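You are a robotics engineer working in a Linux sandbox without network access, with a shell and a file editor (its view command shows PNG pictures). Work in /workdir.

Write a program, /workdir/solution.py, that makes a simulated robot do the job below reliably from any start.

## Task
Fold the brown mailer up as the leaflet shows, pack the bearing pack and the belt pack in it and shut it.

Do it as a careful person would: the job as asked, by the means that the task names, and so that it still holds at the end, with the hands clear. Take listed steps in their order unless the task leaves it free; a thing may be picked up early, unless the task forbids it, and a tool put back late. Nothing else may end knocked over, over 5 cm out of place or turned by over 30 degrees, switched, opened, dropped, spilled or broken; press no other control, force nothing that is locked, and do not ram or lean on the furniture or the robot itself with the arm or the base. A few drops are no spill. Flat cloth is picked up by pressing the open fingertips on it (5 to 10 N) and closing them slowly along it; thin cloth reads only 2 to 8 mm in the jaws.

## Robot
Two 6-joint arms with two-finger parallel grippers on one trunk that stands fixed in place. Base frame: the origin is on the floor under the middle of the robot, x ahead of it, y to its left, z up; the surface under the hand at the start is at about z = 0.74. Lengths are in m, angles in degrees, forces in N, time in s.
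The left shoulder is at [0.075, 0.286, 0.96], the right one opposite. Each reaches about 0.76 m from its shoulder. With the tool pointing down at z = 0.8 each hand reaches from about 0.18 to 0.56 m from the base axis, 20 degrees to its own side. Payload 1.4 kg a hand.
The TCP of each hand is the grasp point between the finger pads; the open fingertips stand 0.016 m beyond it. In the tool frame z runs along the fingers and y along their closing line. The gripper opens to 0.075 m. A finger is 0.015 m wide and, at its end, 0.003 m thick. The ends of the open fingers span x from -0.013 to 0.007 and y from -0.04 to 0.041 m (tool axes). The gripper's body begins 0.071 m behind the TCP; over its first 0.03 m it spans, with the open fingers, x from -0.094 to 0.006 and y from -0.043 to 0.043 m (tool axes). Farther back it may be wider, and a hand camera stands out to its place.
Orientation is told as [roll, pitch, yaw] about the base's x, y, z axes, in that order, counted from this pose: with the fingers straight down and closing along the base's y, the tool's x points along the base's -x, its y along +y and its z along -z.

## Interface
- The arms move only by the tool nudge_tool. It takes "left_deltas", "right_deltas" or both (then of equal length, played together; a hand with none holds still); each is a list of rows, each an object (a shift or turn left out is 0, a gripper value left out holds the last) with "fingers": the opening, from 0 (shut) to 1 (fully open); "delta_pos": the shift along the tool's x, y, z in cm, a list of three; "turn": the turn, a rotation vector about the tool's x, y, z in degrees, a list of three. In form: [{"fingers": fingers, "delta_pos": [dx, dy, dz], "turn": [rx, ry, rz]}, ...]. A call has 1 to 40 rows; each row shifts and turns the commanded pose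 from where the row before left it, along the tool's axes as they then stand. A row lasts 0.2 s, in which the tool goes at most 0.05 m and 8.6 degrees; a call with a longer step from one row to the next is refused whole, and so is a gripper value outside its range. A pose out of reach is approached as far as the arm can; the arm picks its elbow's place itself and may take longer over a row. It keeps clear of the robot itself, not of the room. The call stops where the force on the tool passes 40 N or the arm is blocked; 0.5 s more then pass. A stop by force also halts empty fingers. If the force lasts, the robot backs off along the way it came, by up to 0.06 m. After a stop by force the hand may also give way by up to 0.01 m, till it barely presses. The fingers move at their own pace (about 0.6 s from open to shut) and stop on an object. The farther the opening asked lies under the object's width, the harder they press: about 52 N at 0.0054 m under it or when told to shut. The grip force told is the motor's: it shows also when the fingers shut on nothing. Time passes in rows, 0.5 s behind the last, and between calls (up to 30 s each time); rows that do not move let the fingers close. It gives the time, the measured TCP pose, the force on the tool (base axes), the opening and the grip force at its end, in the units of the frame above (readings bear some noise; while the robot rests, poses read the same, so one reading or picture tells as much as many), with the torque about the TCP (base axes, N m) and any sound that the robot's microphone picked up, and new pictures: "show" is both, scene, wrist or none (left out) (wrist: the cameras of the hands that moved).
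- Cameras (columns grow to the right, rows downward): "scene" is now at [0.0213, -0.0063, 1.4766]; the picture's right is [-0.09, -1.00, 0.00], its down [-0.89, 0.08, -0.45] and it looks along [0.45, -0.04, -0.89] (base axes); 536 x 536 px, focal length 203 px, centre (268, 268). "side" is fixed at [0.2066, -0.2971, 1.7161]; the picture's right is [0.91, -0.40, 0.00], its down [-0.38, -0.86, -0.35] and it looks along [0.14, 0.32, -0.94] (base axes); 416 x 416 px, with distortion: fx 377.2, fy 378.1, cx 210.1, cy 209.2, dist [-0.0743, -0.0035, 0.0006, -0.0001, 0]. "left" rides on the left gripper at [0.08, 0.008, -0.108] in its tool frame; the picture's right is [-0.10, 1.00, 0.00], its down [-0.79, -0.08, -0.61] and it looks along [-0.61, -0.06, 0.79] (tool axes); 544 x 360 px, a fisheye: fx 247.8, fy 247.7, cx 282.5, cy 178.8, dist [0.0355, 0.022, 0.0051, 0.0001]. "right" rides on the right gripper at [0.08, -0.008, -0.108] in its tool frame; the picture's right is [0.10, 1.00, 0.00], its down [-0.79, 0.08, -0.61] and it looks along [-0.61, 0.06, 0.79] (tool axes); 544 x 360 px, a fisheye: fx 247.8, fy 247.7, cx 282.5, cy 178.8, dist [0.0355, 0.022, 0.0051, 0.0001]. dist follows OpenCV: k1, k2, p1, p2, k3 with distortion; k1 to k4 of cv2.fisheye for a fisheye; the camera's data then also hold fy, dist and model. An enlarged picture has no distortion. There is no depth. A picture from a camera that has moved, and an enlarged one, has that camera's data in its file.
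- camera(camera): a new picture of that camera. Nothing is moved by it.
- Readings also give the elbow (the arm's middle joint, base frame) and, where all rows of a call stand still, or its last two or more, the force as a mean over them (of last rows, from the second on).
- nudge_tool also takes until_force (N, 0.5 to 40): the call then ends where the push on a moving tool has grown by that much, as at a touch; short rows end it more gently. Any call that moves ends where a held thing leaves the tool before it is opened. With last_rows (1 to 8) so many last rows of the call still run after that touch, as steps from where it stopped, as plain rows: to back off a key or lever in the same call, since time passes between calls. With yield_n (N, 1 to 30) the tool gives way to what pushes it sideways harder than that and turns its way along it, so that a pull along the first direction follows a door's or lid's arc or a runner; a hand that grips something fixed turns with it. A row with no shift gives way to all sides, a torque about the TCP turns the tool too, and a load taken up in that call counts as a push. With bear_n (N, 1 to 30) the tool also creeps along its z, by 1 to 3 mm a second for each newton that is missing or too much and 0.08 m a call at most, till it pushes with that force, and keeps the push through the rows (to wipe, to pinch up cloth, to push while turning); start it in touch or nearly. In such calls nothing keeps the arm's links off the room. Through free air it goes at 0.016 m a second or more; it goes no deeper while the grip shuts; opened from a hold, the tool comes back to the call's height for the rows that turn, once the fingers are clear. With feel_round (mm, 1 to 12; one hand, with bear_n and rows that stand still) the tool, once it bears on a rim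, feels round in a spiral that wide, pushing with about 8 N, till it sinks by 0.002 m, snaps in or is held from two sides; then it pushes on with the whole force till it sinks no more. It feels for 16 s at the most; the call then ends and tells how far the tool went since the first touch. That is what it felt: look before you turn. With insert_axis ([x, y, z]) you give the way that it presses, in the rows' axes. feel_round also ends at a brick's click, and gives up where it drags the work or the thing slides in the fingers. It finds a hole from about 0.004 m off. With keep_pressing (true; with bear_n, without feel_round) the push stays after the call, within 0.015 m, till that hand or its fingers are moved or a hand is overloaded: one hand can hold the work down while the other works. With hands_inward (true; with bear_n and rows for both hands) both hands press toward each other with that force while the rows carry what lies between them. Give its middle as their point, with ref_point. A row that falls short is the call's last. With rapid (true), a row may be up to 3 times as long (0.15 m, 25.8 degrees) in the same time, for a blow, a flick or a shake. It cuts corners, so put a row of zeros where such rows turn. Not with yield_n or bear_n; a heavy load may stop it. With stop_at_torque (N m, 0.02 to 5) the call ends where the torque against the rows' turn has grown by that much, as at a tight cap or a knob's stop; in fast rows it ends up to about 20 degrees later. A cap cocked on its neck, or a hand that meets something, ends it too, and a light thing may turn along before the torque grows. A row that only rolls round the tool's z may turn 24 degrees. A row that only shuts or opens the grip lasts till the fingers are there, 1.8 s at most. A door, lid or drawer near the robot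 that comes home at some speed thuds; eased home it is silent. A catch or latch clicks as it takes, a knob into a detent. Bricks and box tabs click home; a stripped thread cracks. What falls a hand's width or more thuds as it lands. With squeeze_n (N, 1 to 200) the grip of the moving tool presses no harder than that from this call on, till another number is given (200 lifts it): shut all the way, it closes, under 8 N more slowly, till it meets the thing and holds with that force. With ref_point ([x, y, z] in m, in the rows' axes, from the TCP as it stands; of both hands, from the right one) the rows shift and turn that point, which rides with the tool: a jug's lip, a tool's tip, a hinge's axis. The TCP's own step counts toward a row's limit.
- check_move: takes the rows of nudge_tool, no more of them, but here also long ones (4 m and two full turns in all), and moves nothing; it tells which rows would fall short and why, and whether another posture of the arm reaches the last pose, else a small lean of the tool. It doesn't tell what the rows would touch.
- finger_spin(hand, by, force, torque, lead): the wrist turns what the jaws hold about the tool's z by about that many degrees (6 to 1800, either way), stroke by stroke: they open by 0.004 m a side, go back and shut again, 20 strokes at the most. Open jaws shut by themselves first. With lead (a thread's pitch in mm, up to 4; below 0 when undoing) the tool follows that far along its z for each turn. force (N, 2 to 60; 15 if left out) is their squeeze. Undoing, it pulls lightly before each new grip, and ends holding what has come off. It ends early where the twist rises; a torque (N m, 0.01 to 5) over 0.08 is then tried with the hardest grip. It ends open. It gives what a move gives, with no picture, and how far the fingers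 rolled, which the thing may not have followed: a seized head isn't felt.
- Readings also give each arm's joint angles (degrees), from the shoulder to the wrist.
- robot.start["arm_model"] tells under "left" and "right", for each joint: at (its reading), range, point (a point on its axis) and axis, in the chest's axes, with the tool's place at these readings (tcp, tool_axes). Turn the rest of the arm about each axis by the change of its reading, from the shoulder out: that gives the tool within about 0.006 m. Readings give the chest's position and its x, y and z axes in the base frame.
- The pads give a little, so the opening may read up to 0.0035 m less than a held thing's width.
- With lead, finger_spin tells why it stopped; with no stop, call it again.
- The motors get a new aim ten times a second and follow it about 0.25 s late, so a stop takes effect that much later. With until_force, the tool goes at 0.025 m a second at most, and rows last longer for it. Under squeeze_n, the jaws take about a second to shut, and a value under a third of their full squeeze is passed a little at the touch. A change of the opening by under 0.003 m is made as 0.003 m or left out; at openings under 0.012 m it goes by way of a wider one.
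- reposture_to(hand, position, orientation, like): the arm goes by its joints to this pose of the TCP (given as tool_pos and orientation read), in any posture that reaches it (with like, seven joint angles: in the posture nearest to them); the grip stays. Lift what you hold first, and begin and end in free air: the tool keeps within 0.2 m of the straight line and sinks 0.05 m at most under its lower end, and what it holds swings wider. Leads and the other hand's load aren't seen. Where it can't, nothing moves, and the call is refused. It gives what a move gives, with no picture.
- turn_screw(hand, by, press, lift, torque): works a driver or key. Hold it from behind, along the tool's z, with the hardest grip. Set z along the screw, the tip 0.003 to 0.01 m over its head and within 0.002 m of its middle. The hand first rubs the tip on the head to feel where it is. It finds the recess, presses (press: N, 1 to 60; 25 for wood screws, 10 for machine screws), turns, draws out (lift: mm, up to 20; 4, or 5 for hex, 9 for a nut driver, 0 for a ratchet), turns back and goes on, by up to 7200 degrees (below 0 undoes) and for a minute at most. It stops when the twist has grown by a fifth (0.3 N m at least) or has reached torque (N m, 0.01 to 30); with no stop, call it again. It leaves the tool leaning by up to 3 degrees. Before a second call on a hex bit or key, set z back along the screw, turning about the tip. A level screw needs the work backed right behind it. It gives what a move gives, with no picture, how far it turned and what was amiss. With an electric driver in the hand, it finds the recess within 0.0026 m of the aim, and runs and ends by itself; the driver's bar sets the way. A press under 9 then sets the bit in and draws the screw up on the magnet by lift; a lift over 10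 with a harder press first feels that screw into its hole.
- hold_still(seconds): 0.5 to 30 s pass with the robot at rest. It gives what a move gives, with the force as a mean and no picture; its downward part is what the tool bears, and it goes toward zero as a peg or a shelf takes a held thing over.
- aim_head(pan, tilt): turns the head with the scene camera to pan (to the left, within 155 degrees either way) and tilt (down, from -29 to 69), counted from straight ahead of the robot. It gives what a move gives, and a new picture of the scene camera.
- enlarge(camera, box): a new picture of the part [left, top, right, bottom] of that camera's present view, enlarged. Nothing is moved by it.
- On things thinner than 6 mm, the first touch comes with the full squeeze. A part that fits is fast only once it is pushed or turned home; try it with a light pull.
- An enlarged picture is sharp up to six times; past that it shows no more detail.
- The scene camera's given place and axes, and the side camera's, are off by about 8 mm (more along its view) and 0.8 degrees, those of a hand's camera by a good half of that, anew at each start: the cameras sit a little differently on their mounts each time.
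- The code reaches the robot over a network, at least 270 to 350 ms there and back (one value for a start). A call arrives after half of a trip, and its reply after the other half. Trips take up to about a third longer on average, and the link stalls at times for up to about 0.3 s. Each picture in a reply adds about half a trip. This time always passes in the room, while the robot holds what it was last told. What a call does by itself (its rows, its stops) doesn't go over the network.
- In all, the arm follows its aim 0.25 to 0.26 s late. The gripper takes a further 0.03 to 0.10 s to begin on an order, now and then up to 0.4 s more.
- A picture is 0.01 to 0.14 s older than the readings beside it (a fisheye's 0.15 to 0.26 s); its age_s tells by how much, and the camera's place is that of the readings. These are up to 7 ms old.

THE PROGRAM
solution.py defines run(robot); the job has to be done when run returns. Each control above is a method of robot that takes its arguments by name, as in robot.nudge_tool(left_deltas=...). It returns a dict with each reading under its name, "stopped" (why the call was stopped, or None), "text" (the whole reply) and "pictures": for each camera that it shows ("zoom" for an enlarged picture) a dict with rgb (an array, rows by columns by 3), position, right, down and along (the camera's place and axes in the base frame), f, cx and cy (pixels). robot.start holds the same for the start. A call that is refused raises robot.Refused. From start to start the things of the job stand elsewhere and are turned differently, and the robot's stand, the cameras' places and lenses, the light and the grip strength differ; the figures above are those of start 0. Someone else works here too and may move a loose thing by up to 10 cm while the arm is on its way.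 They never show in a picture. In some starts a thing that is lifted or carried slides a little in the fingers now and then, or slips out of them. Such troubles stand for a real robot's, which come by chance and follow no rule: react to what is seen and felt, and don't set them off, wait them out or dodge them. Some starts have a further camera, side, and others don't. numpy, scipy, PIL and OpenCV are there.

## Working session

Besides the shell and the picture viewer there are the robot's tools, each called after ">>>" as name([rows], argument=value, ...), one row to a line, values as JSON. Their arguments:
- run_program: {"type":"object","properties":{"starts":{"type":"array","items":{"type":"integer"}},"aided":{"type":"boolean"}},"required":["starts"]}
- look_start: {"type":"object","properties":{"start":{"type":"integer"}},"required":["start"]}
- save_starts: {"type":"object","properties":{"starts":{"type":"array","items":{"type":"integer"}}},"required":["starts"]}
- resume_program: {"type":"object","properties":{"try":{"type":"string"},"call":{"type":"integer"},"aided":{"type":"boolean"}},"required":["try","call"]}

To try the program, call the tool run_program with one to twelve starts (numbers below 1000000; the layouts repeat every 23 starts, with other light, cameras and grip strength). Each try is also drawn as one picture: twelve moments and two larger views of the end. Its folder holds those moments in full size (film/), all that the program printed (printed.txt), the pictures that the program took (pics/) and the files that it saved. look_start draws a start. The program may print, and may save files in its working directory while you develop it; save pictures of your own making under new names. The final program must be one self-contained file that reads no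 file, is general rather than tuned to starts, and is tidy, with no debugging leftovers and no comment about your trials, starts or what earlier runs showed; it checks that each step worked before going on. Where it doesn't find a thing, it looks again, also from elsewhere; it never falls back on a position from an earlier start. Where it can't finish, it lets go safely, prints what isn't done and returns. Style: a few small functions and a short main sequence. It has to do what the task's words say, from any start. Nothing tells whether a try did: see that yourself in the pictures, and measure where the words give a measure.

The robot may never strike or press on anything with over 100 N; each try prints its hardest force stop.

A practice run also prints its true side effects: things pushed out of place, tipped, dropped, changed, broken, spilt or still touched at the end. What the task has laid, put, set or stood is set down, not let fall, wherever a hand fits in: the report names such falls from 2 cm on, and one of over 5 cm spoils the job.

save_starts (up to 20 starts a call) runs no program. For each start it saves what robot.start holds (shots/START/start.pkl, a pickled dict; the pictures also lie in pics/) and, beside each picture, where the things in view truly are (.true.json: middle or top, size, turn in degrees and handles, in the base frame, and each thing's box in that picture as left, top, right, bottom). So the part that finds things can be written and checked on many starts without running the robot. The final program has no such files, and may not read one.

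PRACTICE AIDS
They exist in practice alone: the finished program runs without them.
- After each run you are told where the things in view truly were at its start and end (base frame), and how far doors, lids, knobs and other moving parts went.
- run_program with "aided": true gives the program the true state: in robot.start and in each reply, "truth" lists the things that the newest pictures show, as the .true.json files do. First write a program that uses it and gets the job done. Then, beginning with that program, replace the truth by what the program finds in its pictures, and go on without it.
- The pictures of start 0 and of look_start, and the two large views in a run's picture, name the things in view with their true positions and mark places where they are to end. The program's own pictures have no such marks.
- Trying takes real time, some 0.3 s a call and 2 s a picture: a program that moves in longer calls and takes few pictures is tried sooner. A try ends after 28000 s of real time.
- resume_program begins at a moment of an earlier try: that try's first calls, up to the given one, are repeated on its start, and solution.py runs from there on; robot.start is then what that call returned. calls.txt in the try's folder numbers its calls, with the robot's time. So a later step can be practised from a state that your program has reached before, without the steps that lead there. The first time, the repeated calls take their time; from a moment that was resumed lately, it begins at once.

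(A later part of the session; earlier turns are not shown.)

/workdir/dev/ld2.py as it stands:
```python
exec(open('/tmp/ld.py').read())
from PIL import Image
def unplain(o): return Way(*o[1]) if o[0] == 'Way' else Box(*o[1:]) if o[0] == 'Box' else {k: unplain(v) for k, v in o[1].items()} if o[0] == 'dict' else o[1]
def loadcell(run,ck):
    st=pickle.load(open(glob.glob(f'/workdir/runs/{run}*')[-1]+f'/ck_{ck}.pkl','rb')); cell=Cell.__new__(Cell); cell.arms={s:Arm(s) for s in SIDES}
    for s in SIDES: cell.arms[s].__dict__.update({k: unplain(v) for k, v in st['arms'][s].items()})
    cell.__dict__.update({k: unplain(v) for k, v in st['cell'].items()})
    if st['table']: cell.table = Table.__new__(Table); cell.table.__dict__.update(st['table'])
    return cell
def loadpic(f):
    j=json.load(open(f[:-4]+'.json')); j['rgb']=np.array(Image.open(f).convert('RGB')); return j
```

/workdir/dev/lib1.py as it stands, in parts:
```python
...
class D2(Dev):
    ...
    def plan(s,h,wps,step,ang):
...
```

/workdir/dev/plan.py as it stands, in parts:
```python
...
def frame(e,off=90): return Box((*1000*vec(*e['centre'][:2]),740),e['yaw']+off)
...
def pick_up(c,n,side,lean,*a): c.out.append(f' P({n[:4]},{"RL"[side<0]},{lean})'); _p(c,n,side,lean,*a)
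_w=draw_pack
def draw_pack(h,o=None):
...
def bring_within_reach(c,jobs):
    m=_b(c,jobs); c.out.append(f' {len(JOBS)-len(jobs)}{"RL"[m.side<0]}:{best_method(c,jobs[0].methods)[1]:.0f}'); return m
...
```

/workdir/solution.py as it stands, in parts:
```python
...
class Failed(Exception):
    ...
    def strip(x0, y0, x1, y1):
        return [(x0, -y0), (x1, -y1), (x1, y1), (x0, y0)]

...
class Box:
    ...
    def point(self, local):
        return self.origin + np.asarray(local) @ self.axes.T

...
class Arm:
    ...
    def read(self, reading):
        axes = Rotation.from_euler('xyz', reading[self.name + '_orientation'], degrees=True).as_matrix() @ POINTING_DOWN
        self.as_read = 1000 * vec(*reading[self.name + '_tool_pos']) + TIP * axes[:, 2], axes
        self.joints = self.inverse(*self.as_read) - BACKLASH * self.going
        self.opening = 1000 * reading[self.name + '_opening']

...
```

```bash
cd /workdir && sed -n '45,70p' dev/plan.py | cut -c1-200; sed -i 's/draw_pack/draw_nearer/g' dev/plan.py; time (python3 dev/plan.py 8 13 5 2>&1 | cut -c1-330 | tail -12 & python3 dev/plan.py 22 0 15 2>&1 | cut -c1-330 | tail -12; wait)
```

```text
Hand.heard=lambda h,s:len(h.ways)>45
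is_packed=lambda c,n: n in c.packs and np.linalg.norm(c.packs[n].origin-c.box.origin)<60
_d,_c,_b,_p=drag_toward,carry_toward,bring_within_reach,pick_up
def drag_toward(c,g): c.out.append('d'); _d(c,g)
def carry_toward(c,g): c.out.append('c'); _c(c,g)
def pick_up(c,n,side,lean,*a): c.out.append(f' P({n[:4]},{"RL"[side<0]},{lean})'); _p(c,n,side,lean,*a)
_w=draw_pack
def draw_pack(h,o=None):
    _w(h)
    if isinstance(h,Hand): h.cell.out.append(' DRAW'); p=min(h.cell.packs.values(),key=lambda p:np.linalg.norm(p.origin-h.frame.origin)); p.origin=h.frame.point((75*h.side,0,0))
def bring_within_reach(c,jobs):
    m=_b(c,jobs); c.out.append(f' {len(JOBS)-len(jobs)}{"RL"[m.side<0]}:{best_method(c,jobs[0].methods)[1]:.0f}'); return m
def sim(start):
    c=Sim(start); t=time.time(); T=c.table
    head=f'{start} e{T.edge:.0f} a{np.degrees(np.angle(T.inward)):.0f} end{T.end:.0f}:'
    try:
        for i,job in enumerate(JOBS):
            c.worst=99; job.do(c,JOBS[i:])
            if c.worst<0: c.out.append(f'[!{c.worst:.0f}]')
            if 'tuck' in job.folds: c.box.folds['tuck']=55
            if job.name.startswith('fold the back'): c.box.folds['lid']=10
    except Failed as e: c.out.append(f' FAILED {job.name}: {e} '+'>'.join(f.name for f in traceback.extract_tb(e.__traceback__)[2:]))
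    except Exception: c.out.append(traceback.format_exc()[-600:])
    print(head,''.join(c.out),f'({time.time()-t:.0f}s)',flush=True); return c
if __name__=='__main__':
    for s in sys.argv[1:]: sim(int(s))
    bring_to_hand(cell, name)
    ~~~~~~~~~~~~~^^^^^^^^^^^^
  File "/workdir/src/70_packs.py", line 192, in bring_to_hand
    draw_nearer(cell, name)
    ~~~~~~~~~~~^^^^^^^^^^^^
  File "/workdir/dev/plan.py", line 53, in draw_nearer
    _w(h)
    ~~^^^
TypeError: draw_nearer() missing 1 required positional argument: 'name'
 (10s)
0 e233 a0 end-429:  P(belt,R,33) P(bear,L,0)d 2L:11 cal5 cal5 2L:11 3L:9 4R:13 5R:11c 6L:10 7R:15 8L:10 9R:18 10R:7 11L:18 12L:8 13R:20 P(belt,R,33) 14L:20 P(bear,L,33) 15R:7 16R:11 17L:20 (11s)
15 e333 a0 end-479:  P(belt,R,33) P(bear,L,18)dd 2R:4 cal5 cal5 2R:4 3R:6 4L:13 5L:11c 6R:16 7R:15c 8L:8 9R:12 10R:12 11L:12 12L:12 13R:20 P(belt,R,33) 14L:20 P(bear,L,33) 15R:8 16R:9 17L:15 (12s)
8 e183 a0 end-479:  P(belt,R,33) P(bear,L,0) 2R:18 cal5 cal5 2R:18d 3R:18 4L:16 5L:15c 6R:10 7R:15 8L:15 9R:12 10R:9 11L:18 12L:9 13R:20 P(belt,R,33) 14L:20 P(bear,L,33)c 15L:13 16L:17 17R:17 (13s)
13 e333 a-45 end-382:  P(bear,R,33)d 2R:9 cal5 cal5 2R:9d 3R:13d 4L:20 5L:20 6R:7c 7R:11c 8L:14c 9R:13 10R:12 11L:20c 12L:11 13R:20 P(belt,R,33) 14R:20 P(bear,R,33)c 15L:10c 16R:6 17R:6 (25s)
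5 e183 a0 end-479:  P(bear,L,-20)dd 2R:10 cal5 cal5 2R:10 3R:9 4L:16 5L:10c 6R:10 7R:15 8L:15 9R:12 10R:9 11L:18 12L:9 13R:20 P(belt,R,33) 14L:20 P(bear,L,33)c 15L:13 16L:17 17R:17 (12s)
real	0m51.271s
user	1m23.116s
sys	0m0.592s
```

```bash
cd /workdir && python3 - <<'EOF'
s=open('dev/plan.py').read()
a=s.index('_w=draw_nearer'); b=s.index('def bring_within_reach(c,jobs)')
s=s[:a]+'''_w=drawing
def drawing(axes):
    def work(h,o=None):
        _w(axes)(h)
        if isinstance(h,Hand): h.cell.out.append(' DRAW'); p=min(h.cell.packs.values(),key=lambda p:np.linalg.norm(p.origin-h.frame.origin)); p.origin=h.frame.point((75*h.side,0,0))
    return work
'''+s[b:]
open('dev/plan.py','w').write(s)
EOF
(python3 dev/plan.py 22 21 16 18 2>&1 | cut -c1-330 | tail -12 & python3 dev/plan.py 17 19 20 1 2>&1 | cut -c1-330 | tail -12; wait)
python3 - <<'EOF'
import glob
fs=sorted(glob.glob('src/*.py'))
for f in fs:
    s=open(f).read().strip('\n')+'\n'
    open(f,'w').write(s+('\n\n' if f!=fs[-1] else ''))
EOF
cat src/*.py > solution.py; python3 -c "import solution"; cp -r src src_101
```

```text
17 e283 a0 end-429:  P(belt,R,18) P(bear,L,0)d 2L:10 cal5 cal5 2L:10 3L:11 4R:16 5R:5c 6L:10 7R:15 8L:10 9R:18 10R:7 11L:18 12L:8 13R:20 P(belt,R,33) 14L:20 P(bear,L,33) 15R:7 16R:11 17L:20 (12s)
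19 e283 a0 end-479:  DRAW P(bear,L,18)ddd 2R:10 cal5 cal5 2R:10 3R:9 4L:16 5L:11c 6L:10 7R:15 8L:15 9R:12 10R:9 11L:18 12L:9 P(belt,R,0) 13R:20 P(belt,R,33) 14L:20 P(bear,L,33)c 15R:13 16R:16 17L:17 (15s)
20 e183 a0 end-429:  P(belt,R,33) P(bear,L,0)ddd 2R:12 cal5 cal5 2R:12 3R:10 4L:8d 5L:14 6R:8 7R:6c 8L:8 9R:12 10R:11 11L:20 12L:11 13R:20 P(belt,R,33) 14L:20 P(bear,L,33) 15R:8 16R:12 17L:20 (12s)
1 e232 a0 end-477:  P(belt,R,33) P(bear,L,0)d 2R:8 cal5 cal5 2R:8 3R:10 4L:15 5L:12c 6L:10 7R:15 8L:15 9R:12 10R:8 11L:18 12L:8 13R:20 P(belt,R,33) 14L:20 P(bear,L,33)c 15L:14 16R:14 17R:16 (13s)
22 e333 a-45 end-382:  DRAW P(belt,R,18) DRAW P(bear,R,33)dddd 2R:8 cal5 cal5 2R:8d 3R:12 4L:18d 5L:20 6R:7 7R:10c 8L:14c 9R:13 10R:12 11L:20c 12L:11 13R:20 P(belt,R,33) 14R:20 P(bear,R,33)c 15L:10c 16R:6 17R:6 (28s)
21 e333 a0 end-479:  P(bear,L,0)ddd 2L:7 cal5 cal5 2L:7 3L:9 4R:15 5R:12c 6R:15 7R:15c 8L:8 9R:12 10R:12 11L:12 12L:12 13R:20 P(belt,R,33) 14L:20 P(bear,L,33) 15R:8 16R:9 17L:15 (12s)
16 e283 a0 end-479:  P(bear,L,33)dd 2R:12 cal5 cal5 2R:12 3R:10 4L:13dd 5L:15 6R:15 7R:15c 8L:8 9R:12 10R:15 11L:20 12L:15 13R:20 P(belt,R,33) 14L:20 P(bear,L,33) 15R:8 16R:9 17L:15 (13s)
18 e233 a0 end-479:  P(belt,R,18) P(bear,L,0)dd 2R:9 cal5 cal5 2R:9 3R:8 4L:16 5L:12c 6L:10 7R:15 8L:15 9R:12 10R:9 11L:18 12L:9 13R:20 P(belt,R,33) 14L:20 P(bear,L,33)c 15R:13 16R:16 17L:17 (13s)
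```

>>> run_program(starts=[130,131,132,133,134,135])

```text
start 130: the program ran to its end; ended at 1502 s after 551 calls; force stops 0; side effects: none; picture: runs/101_start130/film.png
truly, at the start (base frame, m): brown mailer middle [0.461, -0.093, 0.741], turned -68.0 degrees; bearing pack middle [0.519, 0.192, 0.748], turned -160.0 degrees; brown mailer inside top [0.465, -0.092, 0.743], turned -68.0 degrees; belt pack middle [0.437, -0.353, 0.748], turned -17.0 degrees; silicone sock middle [0.423, 0.448, 0.75], turned -90.0 degrees; brown mailer right front ear middle [0.427, -0.223, 0.741], turned to -0.0 degrees (shut 90.0, open 0.0); brown mailer front wall middle [0.386, -0.123, 0.741], turned to 0.0 degrees (shut 90.0, open 0.0); brown mailer right outer wall middle [0.505, -0.202, 0.741], turned to -0.0 degrees (shut 90.0, open 0.0); brown mailer right wall top middle [0.516, -0.232, 0.741], turned to 0.0 degrees (shut 90.0, open 0.0); brown mailer left front ear middle [0.347, -0.022, 0.741], turned to -0.0 degrees (shut 90.0, open 0.0); brown mailer right inner wall middle [0.528, -0.262, 0.741], turned to 0.0 degrees (shut 90.0, open 0.0); brown mailer left outer wall middle [0.418, 0.016, 0.741], turned to -0.0 degrees (shut 90.0, open 0.0); brown mailer right back ear middle [0.575, -0.164, 0.741], turned to 0.0 degrees (shut 90.0, open 0.0); brown mailer back wall middle [0.537, -0.063, 0.741], turned to -0.0 degrees (shut 90.0, open 0.0); brown mailer left wall top middle [0.406, 0.046, 0.741], turned to 0.0 degrees (shut 90.0, open 0.0); brown mailer left inner wall middle [0.394, 0.076, 0.741], turned to 0.0 degrees (shut 90.0, open 0.0)
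truly, at the end (base frame, m): brown mailer middle [0.441, -0.103, 0.741], turned -83.0 degrees; bearing pack middle [0.441, -0.07, 0.751], turned -173.0 degrees; brown mailer inside top [0.445, -0.102, 0.743], turned -83.0 degrees; belt pack middle [0.438, -0.132, 0.751], turned 5.0 degrees; brown mailer right wall top middle [0.452, -0.187, 0.8], turned to 79.6 degrees (shut 90.0, open 0.0); brown mailer right lid wing middle [0.48, -0.17, 0.85], turned to 103.2 degrees (shut 90.0, open 0.0); brown mailer front wall middle [0.39, -0.109, 0.77], turned to 90.5 degrees (shut 90.0, open 0.0); brown mailer right outer wall middle [0.453, -0.19, 0.771], turned to 89.6 degrees (shut 90.0, open 0.0); brown mailer right inner wall middle [0.452, -0.183, 0.772], turned to 99.5 degrees (shut 90.0, open 0.0); silicone sock middle [0.423, 0.448, 0.75], turned -90.0 degrees; brown mailer tuck flap middle [0.471, -0.099, 0.918], turned to 46.1 degrees (shut 90.0, open 0.0); brown mailer lid middle [0.491, -0.096, 0.85], turned to 1.5 degrees (shut 90.0, open 0.0); brown mailer left lid wing middle [0.462, -0.027, 0.85], turned to 103.6 degrees (shut 90.0, open 0.0); brown mailer left front ear middle [0.402, -0.022, 0.769], turned to 89.5 degrees (shut 90.0, open 0.0); brown mailer left wall top middle [0.431, -0.018, 0.8], turned to 81.8 degrees (shut 90.0, open 0.0); brown mailer back wall middle [0.493, -0.096, 0.771], turned to 90.5 degrees (shut 90.0, open 0.0)
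truly, parts that move: brown mailer right front ear turns from 90 (shut) to 0 (open) degrees: -0 at the start, -30.9 to 165.6 on the way, 89.5 at the end; brown mailer front wall turns from 90 (shut) to 0 (open) degrees: 0 at the start, 0 to 148.8 on the way, 90.5 at the end; brown mailer right outer wall turns from 90 (shut) to 0 (open) degrees: -0 at the start, -0.4 to 90.4 on the way, 89.6 at the end; brown mailer right wall top turns from 90 (shut) to 0 (open) degrees: 0 at the start, -0.1 to 81 on the way, 79.6 at the end; brown mailer left front ear turns from 90 (shut) to 0 (open) degrees: -0 at the start, -30.9 to 164.8 on the way, 89.5 at the end; brown mailer right inner wall turns from 90 (shut) to 0 (open) degrees: 0 at the start, 0 to 116.1 on the way, 99.5 at the end; brown mailer left outer wall turns from 90 (shut) to 0 (open) degrees: -0 at the start, -0.1 to 89.9 on the way, 89.6 at the end; brown mailer right back ear turns from 90 (shut) to 0 (open) degrees: 0 at the start, -32.2 to 168.9 on the way, 89.5 at the end
make room: the bearing pack is not in the hand
crease the lid: a move was cut short: stopped in row 10 (left hand): the arm was blocked (hand on something outside); the commanded pose is now the measured one
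roll a side wall in: the result is not as it should be
roll a side wall in: the result is not as it should be
fold the wings: the left hand does not hold the card as it should
fold the wings: the right hand cannot reach its work
fold the wings: the right hand does not hold the card as it should
fold the wings: the right hand cannot reach its work
Stopped: it did not work in four attempts.  Not done: fold the wings; shut the lid.

start 131: the program ran to its end; ended at 1040 s after 367 calls; force stops 0; side effects: none; picture: runs/101_start131/film.png
truly, at the start (base frame, m): brown mailer middle [0.468, -0.029, 0.741], turned -171.0 degrees; bearing pack middle [0.586, 0.131, 0.748], turned 158.0 degrees; brown mailer inside top [0.469, -0.033, 0.743], turned -171.0 degrees; belt pack middle [0.429, -0.389, 0.748], turned 138.0 degrees; silicone sock middle [0.373, 0.448, 0.75], turned -90.0 degrees; brown mailer right lid wing middle [0.398, -0.205, 0.741], turned to 0.0 degrees (shut 90.0, open 0.0); brown mailer right back ear middle [0.375, -0.126, 0.741], turned to 0.0 degrees (shut 90.0, open 0.0); brown mailer right wall top middle [0.321, -0.054, 0.741], turned to -0.0 degrees (shut 90.0, open 0.0); brown mailer right outer wall middle [0.353, -0.048, 0.741], turned to -0.0 degrees (shut 90.0, open 0.0); brown mailer right inner wall middle [0.289, -0.059, 0.741], turned to -0.0 degrees (shut 90.0, open 0.0); brown mailer lid middle [0.495, -0.189, 0.741], turned to -0.0 degrees (shut 90.0, open 0.0); brown mailer back wall middle [0.482, -0.11, 0.741], turned to -0.0 degrees (shut 90.0, open 0.0); brown mailer tuck flap middle [0.507, -0.264, 0.741], turned to -0.0 degrees (shut 90.0, open 0.0); brown mailer right front ear middle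 [0.349, 0.032, 0.741], turned to -0.0 degrees (shut 90.0, open 0.0); brown mailer left lid wing middle [0.591, -0.173, 0.741], turned to 0.0 degrees (shut 90.0, open 0.0); brown mailer left back ear middle [0.588, -0.091, 0.741], turned to 0.0 degrees (shut 90.0, open 0.0)
truly, at the end (base frame, m): brown mailer middle [0.376, 0.004, 0.741], turned -89.0 degrees; bearing pack middle [0.381, 0.035, 0.751], turned 179.0 degrees; brown mailer inside top [0.38, 0.004, 0.743], turned -89.0 degrees; belt pack middle [0.382, -0.02, 0.751], turned -177.0 degrees; silicone sock middle [0.373, 0.448, 0.75], turned -90.0 degrees; brown mailer left wall top middle [0.375, 0.09, 0.8], turned to 81.6 degrees (shut 90.0, open 0.0); brown mailer left front ear middle [0.345, 0.089, 0.769], turned to 89.5 degrees (shut 90.0, open 0.0); brown mailer right wall top middle [0.378, -0.081, 0.8], turned to 82.6 degrees (shut 90.0, open 0.0); brown mailer right front ear middle [0.348, -0.081, 0.769], turned to 89.5 degrees (shut 90.0, open 0.0); brown mailer left outer wall middle [0.375, 0.093, 0.771], turned to 89.6 degrees (shut 90.0, open 0.0); brown mailer left inner wall middle [0.375, 0.086, 0.772], turned to 97.6 degrees (shut 90.0, open 0.0); brown mailer left lid wing middle [0.376, 0.077, 0.777], turned to 103.2 degrees (shut 90.0, open 0.0); brown mailer right outer wall middle [0.378, -0.084, 0.771], turned to 89.6 degrees (shut 90.0, open 0.0); brown mailer right inner wall middle [0.378, -0.077, 0.772], turned to 96.6 degrees (shut 90.0, open 0.0); brown mailer left back ear middle [0.404, 0.09, 0.769], turned to 89.5 degrees (shut 90.0, open 0.0); brown mailer right lid wing middle [0.378, -0.068, 0.777], turned to 103.3 degrees (shut 90.0, open 0.0)
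truly, parts that move: brown mailer right lid wing turns from 90 (shut) to 0 (open) degrees: 0 at the start, 0 to 172 on the way, 103.3 at the end; brown mailer right back ear turns from 90 (shut) to 0 (open) degrees: 0 at the start, -35.6 to 172 on the way, 89.5 at the end; brown mailer right wall top turns from 90 (shut) to 0 (open) degrees: -0 at the start, -0 to 97.9 on the way, 82.6 at the end; brown mailer right outer wall turns from 90 (shut) to 0 (open) degrees: -0 at the start, -0.1 to 90.1 on the way, 89.6 at the end; brown mailer right inner wall turns from 90 (shut) to 0 (open) degrees: -0 at the start, -0 to 106.1 on the way, 96.6 at the end; brown mailer lid turns from 90 (shut) to 0 (open) degrees: -0 at the start, -9.9 to 91.3 on the way, 91.3 at the end; brown mailer back wall turns from 90 (shut) to 0 (open) degrees: -0 at the start, -0 to 151.9 on the way, 91.3 at the end; brown mailer tuck flap turns from 90 (shut) to 0 (open) degrees: -0 at the start, -2.5 to 112.6 on the way, 88.2 at the end
The mailer is folded, packed and shut.

start 132: the program ran to its end; ended at 975 s after 350 calls; force stops 0; side effects: none; picture: runs/101_start132/film.png
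truly, at the start (base frame, m): brown mailer middle [0.395, -0.019, 0.741], turned -61.0 degrees; bearing pack middle [0.494, 0.239, 0.748], turned -109.0 degrees; brown mailer inside top [0.398, -0.017, 0.743], turned -61.0 degrees; belt pack middle [0.464, -0.289, 0.748], turned -62.0 degrees; silicone sock middle [0.373, 0.498, 0.75], turned -90.0 degrees; brown mailer right front ear middle [0.377, -0.152, 0.741], turned to -0.0 degrees (shut 90.0, open 0.0); brown mailer front wall middle [0.324, -0.058, 0.741], turned to 0.0 degrees (shut 90.0, open 0.0); brown mailer right outer wall middle [0.452, -0.121, 0.741], turned to -0.0 degrees (shut 90.0, open 0.0); brown mailer right wall top middle [0.467, -0.15, 0.741], turned to 0.0 degrees (shut 90.0, open 0.0); brown mailer right inner wall middle [0.483, -0.177, 0.741], turned to 0.0 degrees (shut 90.0, open 0.0); brown mailer left front ear middle [0.272, 0.037, 0.741], turned to -0.0 degrees (shut 90.0, open 0.0); brown mailer right back ear middle [0.517, -0.074, 0.741], turned to 0.0 degrees (shut 90.0, open 0.0); brown mailer left outer wall middle [0.338, 0.084, 0.741], turned to -0.0 degrees (shut 90.0, open 0.0); brown mailer back wall middle [0.466, 0.021, 0.741], turned to -0.0 degrees (shut 90.0, open 0.0); brown mailer left wall top middle [0.322, 0.112, 0.741], turned to 0.0 degrees (shut 90.0, open 0.0); scrap tray middle [0.613, 0.368, 0.751], turned -90.0 degrees
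truly, at the end (base frame, m): brown mailer middle [0.421, 0.089, 0.741], turned -94.0 degrees; bearing pack middle [0.428, 0.118, 0.751], turned 175.0 degrees; brown mailer inside top [0.425, 0.089, 0.743], turned -94.0 degrees; belt pack middle [0.421, 0.057, 0.751], turned -8.0 degrees; brown mailer left front ear middle [0.397, 0.176, 0.769], turned to 89.5 degrees (shut 90.0, open 0.0); brown mailer left wall top middle [0.427, 0.174, 0.8], turned to 81.9 degrees (shut 90.0, open 0.0); brown mailer left outer wall middle [0.427, 0.177, 0.771], turned to 89.6 degrees (shut 90.0, open 0.0); brown mailer left inner wall middle [0.426, 0.17, 0.772], turned to 97.3 degrees (shut 90.0, open 0.0); brown mailer left lid wing middle [0.427, 0.161, 0.777], turned to 103.2 degrees (shut 90.0, open 0.0); brown mailer front wall middle [0.368, 0.093, 0.77], turned to 89.1 degrees (shut 90.0, open 0.0); brown mailer tuck flap middle [0.371, 0.093, 0.769], turned to 88.2 degrees (shut 90.0, open 0.0); brown mailer left back ear middle [0.455, 0.172, 0.769], turned to 89.5 degrees (shut 90.0, open 0.0); silicone sock middle [0.373, 0.498, 0.75], turned -90.0 degrees; brown mailer lid middle [0.421, 0.089, 0.797], turned to 91.3 degrees (shut 90.0, open 0.0); brown mailer back wall middle [0.473, 0.086, 0.771], turned to 91.3 degrees (shut 90.0, open 0.0); brown mailer right front ear middle [0.385, 0.006, 0.769], turned to 89.5 degrees (shut 90.0, open 0.0)
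truly, parts that move: brown mailer right front ear turns from 90 (shut) to 0 (open) degrees: -0 at the start, -31 to 165.4 on the way, 89.5 at the end; brown mailer front wall turns from 90 (shut) to 0 (open) degrees: 0 at the start, 0 to 148.8 on the way, 89.1 at the end; brown mailer right outer wall turns from 90 (shut) to 0 (open) degrees: -0 at the start, -0 to 90 on the way, 89.6 at the end; brown mailer right wall top turns from 90 (shut) to 0 (open) degrees: 0 at the start, -0.7 to 96.8 on the way, 82.2 at the end; brown mailer right inner wall turns from 90 (shut) to 0 (open) degrees: 0 at the start, 0 to 109.1 on the way, 97.1 at the end; brown mailer left front ear turns from 90 (shut) to 0 (open) degrees: -0 at the start, -31 to 164.7 on the way, 89.5 at the end; brown mailer right back ear turns from 90 (shut) to 0 (open) degrees: 0 at the start, -33.3 to 168.5 on the way, 89.5 at the end; brown mailer left outer wall turns from 90 (shut) to 0 (open) degrees: -0 at the start, -0.1 to 90.3 on the way, 89.6 at the end
The mailer is folded, packed and shut.

start 133: the program ran to its end; ended at 1042 s after 374 calls; force stops 0; side effects: none; picture: runs/101_start133/film.png
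truly, at the start (base frame, m): brown mailer middle [0.366, -0.065, 0.741], turned -76.0 degrees; bearing pack middle [0.406, 0.293, 0.748], turned -88.0 degrees; brown mailer inside top [0.37, -0.064, 0.743], turned -76.0 degrees; belt pack middle [0.432, -0.354, 0.748], turned -7.0 degrees; brown mailer right front ear middle [0.315, -0.189, 0.741], turned to -0.0 degrees (shut 90.0, open 0.0); brown mailer right outer wall middle [0.395, -0.179, 0.741], turned to -0.0 degrees (shut 90.0, open 0.0); brown mailer right wall top middle [0.403, -0.21, 0.741], turned to 0.0 degrees (shut 90.0, open 0.0); brown mailer right inner wall middle [0.411, -0.241, 0.741], turned to 0.0 degrees (shut 90.0, open 0.0); brown mailer front wall middle [0.288, -0.084, 0.741], turned to 0.0 degrees (shut 90.0, open 0.0); brown mailer right back ear middle [0.47, -0.15, 0.741], turned to 0.0 degrees (shut 90.0, open 0.0); brown mailer left inner wall middle [0.322, 0.111, 0.741], turned to 0.0 degrees (shut 90.0, open 0.0); brown mailer left front ear middle [0.262, 0.02, 0.741], turned to -0.0 degrees (shut 90.0, open 0.0); brown mailer left wall top middle [0.33, 0.081, 0.741], turned to 0.0 degrees (shut 90.0, open 0.0); brown mailer left outer wall middle [0.338, 0.049, 0.741], turned to -0.0 degrees (shut 90.0, open 0.0); brown mailer back wall middle [0.446, -0.045, 0.741], turned to -0.0 degrees (shut 90.0, open 0.0); brown mailer left back ear middle [0.418, 0.06, 0.741], turned to 0.0 degrees (shut 90.0, open 0.0)
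truly, at the end (base frame, m): brown mailer middle [0.378, 0.056, 0.741], turned -89.0 degrees; bearing pack middle [0.38, 0.085, 0.751], turned 1.0 degrees; brown mailer inside top [0.382, 0.056, 0.743], turned -89.0 degrees; belt pack middle [0.383, 0.024, 0.751], turned 1.0 degrees; brown mailer left wall top middle [0.376, 0.141, 0.8], turned to 80.6 degrees (shut 90.0, open 0.0); brown mailer left front ear middle [0.346, 0.14, 0.769], turned to 89.5 degrees (shut 90.0, open 0.0); brown mailer left outer wall middle [0.376, 0.144, 0.771], turned to 89.6 degrees (shut 90.0, open 0.0); brown mailer left inner wall middle [0.376, 0.137, 0.772], turned to 98.6 degrees (shut 90.0, open 0.0); brown mailer left lid wing middle [0.377, 0.128, 0.777], turned to 103.2 degrees (shut 90.0, open 0.0); brown mailer left back ear middle [0.405, 0.142, 0.769], turned to 89.5 degrees (shut 90.0, open 0.0); silicone sock middle [0.323, 0.498, 0.75], turned -90.0 degrees; brown mailer front wall middle [0.326, 0.055, 0.77], turned to 89.2 degrees (shut 90.0, open 0.0); brown mailer tuck flap middle [0.329, 0.055, 0.769], turned to 88.2 degrees (shut 90.0, open 0.0); brown mailer lid middle [0.379, 0.056, 0.797], turned to 91.4 degrees (shut 90.0, open 0.0); brown mailer right wall top middle [0.381, -0.029, 0.8], turned to 80.9 degrees (shut 90.0, open 0.0); brown mailer right front ear middle [0.351, -0.03, 0.769], turned to 89.5 degrees (shut 90.0, open 0.0)
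truly, parts that move: brown mailer right front ear turns from 90 (shut) to 0 (open) degrees: -0 at the start, -32.9 to 165 on the way, 89.5 at the end; brown mailer right outer wall turns from 90 (shut) to 0 (open) degrees: -0 at the start, -0 to 90.1 on the way, 89.6 at the end; brown mailer right wall top turns from 90 (shut) to 0 (open) degrees: 0 at the start, -0.7 to 97.8 on the way, 80.9 at the end; brown mailer right inner wall turns from 90 (shut) to 0 (open) degrees: 0 at the start, 0 to 111.8 on the way, 98.3 at the end; brown mailer front wall turns from 90 (shut) to 0 (open) degrees: 0 at the start, 0 to 149.4 on the way, 89.2 at the end; brown mailer right back ear turns from 90 (shut) to 0 (open) degrees: 0 at the start, -31.3 to 164.5 on the way, 89.5 at the end; brown mailer left inner wall turns from 90 (shut) to 0 (open) degrees: 0 at the start, 0 to 111.8 on the way, 98.6 at the end; brown mailer left front ear turns from 90 (shut) to 0 (open) degrees: -0 at the start, -32.9 to 164.1 on the way, 89.5 at the end
make room: the bearing pack is not in the hand
The mailer is folded, packed and shut.

start 134: the program ran to its end; ended at 1083 s after 386 calls; force stops 0; side effects: none; picture: runs/101_start134/film.png
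truly, at the start (base frame, m): brown mailer middle [0.439, -0.164, 0.741], turned 132.0 degrees; bearing pack middle [0.487, 0.047, 0.748], turned -10.0 degrees; brown mailer inside top [0.436, -0.166, 0.743], turned 132.0 degrees; belt pack middle [0.515, -0.404, 0.748], turned 40.0 degrees; brown mailer lid middle [0.32, -0.272, 0.741], turned to -0.0 degrees (shut 90.0, open 0.0); silicone sock middle [0.373, 0.448, 0.75], turned -90.0 degrees; brown mailer right lid wing middle [0.253, -0.2, 0.741], turned to 0.0 degrees (shut 90.0, open 0.0); brown mailer back wall middle [0.379, -0.218, 0.741], turned to -0.0 degrees (shut 90.0, open 0.0); brown mailer tuck flap middle [0.263, -0.323, 0.741], turned to -0.0 degrees (shut 90.0, open 0.0); brown mailer right back ear middle [0.307, -0.138, 0.741], turned to 0.0 degrees (shut 90.0, open 0.0); brown mailer left lid wing middle [0.386, -0.345, 0.741], turned to 0.0 degrees (shut 90.0, open 0.0); brown mailer left back ear middle [0.453, -0.297, 0.741], turned to 0.0 degrees (shut 90.0, open 0.0); brown mailer right outer wall middle [0.36, -0.077, 0.741], turned to -0.0 degrees (shut 90.0, open 0.0); brown mailer right wall top middle [0.338, -0.053, 0.741], turned to 0.0 degrees (shut 90.0, open 0.0); brown mailer left outer wall middle [0.518, -0.25, 0.741], turned to -0.0 degrees (shut 90.0, open 0.0); brown mailer right inner wall middle [0.317, -0.029, 0.741], turned to 0.0 degrees (shut 90.0, open 0.0)
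truly, at the end (base frame, m): brown mailer middle [0.385, 0.001, 0.741], turned -87.0 degrees; bearing pack middle [0.384, 0.032, 0.751], turned 3.0 degrees; brown mailer inside top [0.389, 0.001, 0.743], turned -87.0 degrees; belt pack middle [0.387, -0.028, 0.751], turned 3.0 degrees; silicone sock middle [0.373, 0.448, 0.75], turned -90.0 degrees; brown mailer right wall top middle [0.39, -0.084, 0.8], turned to 81.8 degrees (shut 90.0, open 0.0); brown mailer right front ear middle [0.36, -0.086, 0.769], turned to 89.5 degrees (shut 90.0, open 0.0); brown mailer left wall top middle [0.381, 0.086, 0.8], turned to 83.9 degrees (shut 90.0, open 0.0); brown mailer right outer wall middle [0.39, -0.088, 0.771], turned to 89.6 degrees (shut 90.0, open 0.0); brown mailer left front ear middle [0.351, 0.084, 0.769], turned to 89.5 degrees (shut 90.0, open 0.0); brown mailer right inner wall middle [0.39, -0.081, 0.772], turned to 97.4 degrees (shut 90.0, open 0.0); brown mailer right lid wing middle [0.39, -0.071, 0.777], turned to 103.2 degrees (shut 90.0, open 0.0); brown mailer left outer wall middle [0.381, 0.089, 0.771], turned to 89.5 degrees (shut 90.0, open 0.0); brown mailer left inner wall middle [0.381, 0.082, 0.772], turned to 95.4 degrees (shut 90.0, open 0.0); brown mailer left lid wing middle [0.382, 0.073, 0.777], turned to 103.3 degrees (shut 90.0, open 0.0); brown mailer right back ear middle [0.419, -0.083, 0.769], turned to 89.5 degrees (shut 90.0, open 0.0)
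truly, parts that move: brown mailer lid turns from 90 (shut) to 0 (open) degrees: -0 at the start, -13.6 to 91.3 on the way, 91.3 at the end; brown mailer right lid wing turns from 90 (shut) to 0 (open) degrees: 0 at the start, 0 to 172 on the way, 103.2 at the end; brown mailer back wall turns from 90 (shut) to 0 (open) degrees: -0 at the start, -0 to 150.4 on the way, 91.3 at the end; brown mailer tuck flap turns from 90 (shut) to 0 (open) degrees: -0 at the start, -1 to 115.9 on the way, 88.3 at the end; brown mailer right back ear turns from 90 (shut) to 0 (open) degrees: 0 at the start, -30.9 to 161.5 on the way, 89.5 at the end; brown mailer left lid wing turns from 90 (shut) to 0 (open) degrees: 0 at the start, 0 to 172 on the way, 103.3 at the end; brown mailer left back ear turns from 90 (shut) to 0 (open) degrees: 0 at the start, -30.9 to 155 on the way, 89.5 at the end; brown mailer right outer wall turns from 90 (shut) to 0 (open) degrees: -0 at the start, -0.1 to 90 on the way, 89.6 at the end
The mailer is folded, packed and shut.

start 135: the program ran to its end; ended at 1061 s after 388 calls; force stops 1, the hardest at 40 N; side effects: none; picture: runs/101_start135/film.png
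truly, at the start (base frame, m): brown mailer middle [0.434, 0.018, 0.741], turned 148.0 degrees; bearing pack middle [0.382, 0.278, 0.748], turned 38.0 degrees; brown mailer inside top [0.432, 0.015, 0.743], turned 148.0 degrees; belt pack middle [0.385, -0.311, 0.748], turned -22.0 degrees; brown mailer right wall top middle [0.306, 0.097, 0.741], turned to 0.0 degrees (shut 90.0, open 0.0); brown mailer right inner wall middle [0.279, 0.113, 0.741], turned to 0.0 degrees (shut 90.0, open 0.0); brown mailer right outer wall middle [0.334, 0.08, 0.741], turned to -0.0 degrees (shut 90.0, open 0.0); brown mailer lid middle [0.349, -0.119, 0.741], turned to -0.0 degrees (shut 90.0, open 0.0); brown mailer tuck flap middle [0.309, -0.184, 0.741], turned to -0.0 degrees (shut 90.0, open 0.0); brown mailer left lid wing middle [0.432, -0.171, 0.741], turned to 0.0 degrees (shut 90.0, open 0.0); brown mailer right front ear middle [0.384, 0.143, 0.741], turned to -0.0 degrees (shut 90.0, open 0.0); brown mailer right back ear middle [0.3, 0.007, 0.741], turned to 0.0 degrees (shut 90.0, open 0.0); brown mailer back wall middle [0.391, -0.051, 0.741], turned to -0.0 degrees (shut 90.0, open 0.0); brown mailer left back ear middle [0.484, -0.107, 0.741], turned to 0.0 degrees (shut 90.0, open 0.0); brown mailer right lid wing middle [0.265, -0.068, 0.741], turned to 0.0 degrees (shut 90.0, open 0.0); brown mailer front wall middle [0.477, 0.087, 0.741], turned to 0.0 degrees (shut 90.0, open 0.0)
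truly, at the end (base frame, m): brown mailer middle [0.381, 0.12, 0.741], turned -82.0 degrees; bearing pack middle [0.379, 0.155, 0.751], turned 8.0 degrees; brown mailer inside top [0.385, 0.121, 0.743], turned -82.0 degrees; belt pack middle [0.386, 0.089, 0.751], turned 6.0 degrees; brown mailer left wall top middle [0.37, 0.205, 0.8], turned to 81.3 degrees (shut 90.0, open 0.0); brown mailer left lid wing middle [0.403, 0.196, 0.851], turned to 103.4 degrees (shut 90.0, open 0.0); brown mailer left front ear middle [0.341, 0.2, 0.769], turned to 89.5 degrees (shut 90.0, open 0.0); brown mailer left outer wall middle [0.369, 0.208, 0.771], turned to 89.6 degrees (shut 90.0, open 0.0); brown mailer left inner wall middle [0.37, 0.201, 0.772], turned to 98.0 degrees (shut 90.0, open 0.0); brown mailer tuck flap middle [0.416, 0.125, 0.92], turned to 43.6 degrees (shut 90.0, open 0.0); brown mailer left back ear middle [0.399, 0.208, 0.769], turned to 89.5 degrees (shut 90.0, open 0.0); brown mailer front wall middle [0.33, 0.113, 0.77], turned to 90.4 degrees (shut 90.0, open 0.0); silicone sock middle [0.273, 0.498, 0.75], turned -90.0 degrees; brown mailer lid middle [0.433, 0.127, 0.85], turned to -0.3 degrees (shut 90.0, open 0.0); brown mailer back wall middle [0.433, 0.127, 0.771], turned to 90.1 degrees (shut 90.0, open 0.0); brown mailer right lid wing middle [0.426, 0.04, 0.851], turned to 66.7 degrees (shut 90.0, open 0.0)
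truly, parts that move: brown mailer right wall top turns from 90 (shut) to 0 (open) degrees: 0 at the start, -0.1 to 98.3 on the way, 82.2 at the end; brown mailer right inner wall turns from 90 (shut) to 0 (open) degrees: 0 at the start, 0 to 105.4 on the way, 97.1 at the end; brown mailer right outer wall turns from 90 (shut) to 0 (open) degrees: -0 at the start, -0.1 to 89.8 on the way, 89.6 at the end; brown mailer lid turns from 90 (shut) to 0 (open) degrees: -0 at the start, -9.2 to 25.8 on the way, -0.3 at the end; brown mailer tuck flap turns from 90 (shut) to 0 (open) degrees: -0 at the start, -1 to 56.8 on the way, 43.6 at the end; brown mailer left lid wing turns from 90 (shut) to 0 (open) degrees: 0 at the start, 0 to 172 on the way, 103.4 at the end; brown mailer right front ear turns from 90 (shut) to 0 (open) degrees: -0 at the start, -26.2 to 167.5 on the way, 89.5 at the end; brown mailer right back ear turns from 90 (shut) to 0 (open) degrees: 0 at the start, -31.4 to 169.9 on the way, 89.5 at the end
fold the back wall up: a move was cut short: stopped in row 6 (right hand): the force on the tool passed its limit at 40 N (the readings are from after the stop); the commanded pose is now the measured one
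fold the wings: the right hand does not hold the card as it should
fold the wings: the right hand does not hold the card as it should
fold the wings: the right hand does not hold the card as it should
fold the wings: the right hand does not hold the card as it should
Stopped: it did not work in four attempts.  Not done: fold the wings; shut the lid.
```

```bash
cd /workdir; cat src/65_lid.py; ls runs | tail -20
```

```text
# ---------------------------------------------------------------- the lid
# A flap of the lid is given by a point of its crease, the way out from there, the hand's lean, how far from
# the crease it is gripped, and how far it is turned.

Flap = namedtuple('Flap', 'hinge outward lean reach turn')
TUCK, WING = Flap(vec(42, 0, 101.7), Z, 78, 22, 92), Flap(vec(77, 0, 48), X, 69, 27, 100)


def at_lid(hand, way, lean=None):
    """A way that is given from the hinge of an upright lid, for the lid as it leans."""
    turn = spin((lid_lean(hand) if lean is None else lean) * X)
    return Way(swung(vec(0, 52.5, 1.5), Y, 58, hand.fold('back')) + turn @ way.tip, turn @ way.tool, turn @ way.force, way.grip)


def at_flap(hand, flap, reach, grip, angle=0, back=0, ahead=0, force=0, lean=None):
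    """The fingers on both sides of a flap that is folded by the angle.  They may be drawn back, or set ahead of its plane."""
    turn = spin(angle * np.cross(Y, flap.outward))
    tip = reach * flap.outward - ahead * Y - back * tool(90, flap.lean)[:, 2]
    axes = tool(90, flap.lean - max(tip[0], 0) / 6)
    return at_lid(hand, Way(flap.hinge + turn @ tip, turn @ axes, -force * flap.outward, grip), lean)


def bearing_down(way):
    return way._replace(force=-5 * Z)


def hold_lid(hand):
    """Pinches the lid and its flat wing from the side."""
    hand.fly(at_flap(hand, WING, 70, 60))
    hand.pinch(at_flap(hand, WING, -23, 60))
    hand.move(bearing_down(at_flap(hand, WING, -23, SHUT)))


def lean_lid(hand, lean):
    """Swings the lid, which the hand holds by a wing's crease."""
    leans = np.linspace(lid_lean(hand), lean, 6)
    hand.move(*[bearing_down(at_flap(hand, WING, -23, SHUT, lean=lean)) for lean in leans], pace=15)
    hand.assume({'lid': lean + 90 - hand.fold('back')})


def let_rise(hand):
    """Opens in front of the lid, so that a wing that was pressed flat on it can rise, and draws back."""
    hand.move(*[at_flap(hand, WING, -23, grip, ahead=max(grip / 2 - 5, 0)) for grip in (SHUT, 25, 50, OPEN, OPEN)],
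              at_flap(hand, WING, -15, OPEN, back=88, ahead=28))


def turn_flap(hand, flap, start=0):
    """Turns a flap in the fingers, and lets go of it where it will rest."""
    rest = 0.6 * flap.turn - 12
    hand.fly(at_flap(hand, flap, flap.reach, 50, start, 55))
    hand.pinch(at_flap(hand, flap, flap.reach, 50, start))
    hand.move(*[at_flap(hand, flap, flap.reach, SHUT, angle) for angle in (*np.linspace(start, flap.turn, 10), *np.linspace(flap.turn, rest, 5))])
    hand.move(at_flap(hand, flap, flap.reach, 30, rest), at_flap(hand, flap, flap.reach, 30, rest, 60))


def bend_on(hand, flap, *stages):
    """With the fingers astride the lid, the front one bends a half folded flap on."""
    hand.move(at_flap(hand, flap, 52, 42, back=50, ahead=5), at_flap(hand, flap, 52, 42, ahead=5))
    hand.move(*[at_flap(hand, flap, reach, grip, ahead=ahead, force=force) for reach, grip, ahead, force in ((24, 42, 5, 0), *stages)], pace=8, braced=True)


def fold_tuck(hand, holder):
    """The lid is held leaning back at first, which spares the wrist of the hand that turns the flap.
    The flap is not pressed flat, as its spring against the front wall is what will keep the lid shut."""
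    hold_lid(holder)
    hand.look()
    lean_lid(holder, -12)
    turn_flap(hand, TUCK, max(hand.fold('tuck'), 0))
    lean_lid(holder, 3)
    bend_on(hand, TUCK, (0, 42, 5, 3.6), (-10, 42, 5, 4.3), (-10, 42, 5, 4.3), (24, 42, 5, 0), (45, 42, 5, 0))
    hand.leave(55)
    let_rise(holder)
    holder.park()
    hand.look('lid', 'tuck')
    if hand.fold('tuck') > 18:
        hand.assume({'tuck': RESTING['tuck']})


def fold_wings(hand, holder):
    """Each hand in turn holds the lid while the other folds a wing.  The last one also bends the lid forward."""
    hold_lid(holder)
    hand.look()
    for worker, other in ((hand, holder), (holder, hand)):
        turn_flap(worker, WING)
        worker.assume({'wing': 55})
        bend_on(worker, WING, (2, 42, 5, 2.6), (-12, 38, 7, 3.2), (-27, 28, 10, 2.9), (-27, 28, 10, 2.9), (-27, SHUT, 0, 2), (-23, SHUT, 0, 0))
        worker.check_grip(2)
        worker.assume({'wing': RESTING['wing']})
        worker.move(bearing_down(at_flap(worker, WING, -23, SHUT)))
        let_rise(other)
    hand.park()
    lean_lid(holder, 58)
    lean_lid(holder, 22)
    let_rise(holder)
    holder.park()


def shut_lid(hand, helper):
    """One fingertip bends the tuck flap in, till that is past the front wall, while the other leads the lid down.
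    The helper keeps the mailer from being pushed away."""
    def on_tuck(lean, angle, tilt, grip, push, clear=0):
        point = vec(0, 0, 101.7) + spin(angle * X) @ vec(0, 2 + clear, 33)
        force = -push * unit(point) - max(lean - 42, 0) / 25 * Y
        return at_lid(hand, with_pad(point - 12 * X, tool(90, 20, tilt), -Y, force, grip), lean)

    def on_lid(lean, tilt, grip, force):
        return with_pad(at_lid(hand, Way(vec(-12, 2, 68), POINTING_DOWN), lean).tip, tool(90, 20, -tilt), Y, -force * Z, grip)

    behind = [Way(vec(*tip), tool(0, 2, 55), grip=50) for tip in ((125, 80, 80), (10, 76, 36), (10, 63, 36))]
    helper.fly(behind[0])
    helper.move(*behind[1:])
    hand.look()
    start = np.clip(lid_lean(hand), 20, 52)
    hand.fly(on_tuck(start, 45, 2, 46, 0, 32))
    hand.move(on_tuck(start, 50, 12, 46, 0, 8), *[on_tuck(max(lean, start), *stage) for lean, *stage in (
        (20, 62, 17, 46, 0.5), (25, 76, 25, 47, 2.5), (34, 92, 36, 48, 4), (38, 108, 32, 39, 3.5), (42, 122, 29, 33, 3),
        (55, 122, 29, 33, 2.5), (66, 120, 29, 33, 2))], on_lid(70, 22, 38, 1.5), on_lid(73, 5, 50, 1.5), pace=8, braced=True)
    hand.move(*[on_lid(lean, 0, 64, force) for lean, force in ((78, 2), (86, 2.5), (92, 5), (92, 5))], pace=10, braced=True)
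    hand.assume({'tuck': 90})
    hand.leave()
    helper.move(*behind[::-1])
    helper.park()


def is_lid_down(cell):
    """A shut lid is plain from above.  One that stands ajar shows its front crease, or the inside, across the mailer."""
    view = cell.look(cell.box.origin, 150)
    light = view.sample(view.project(cell.box.point([[(x, y, 61) for x in range(-60, 61, 4)] for y in range(-43, 43)])))[2].mean(1)
    return abs(light[4:] - light[:-4]).max() < 0.07


097_start82
097_start83
097_start91
098_start120
098_start121
098_start122
098_start128
099_start120
100_start123
100_start124
100_start125
100_start126
100_start127
100_start129
101_start130
101_start131
101_start132
101_start133
101_start134
101_start135
```

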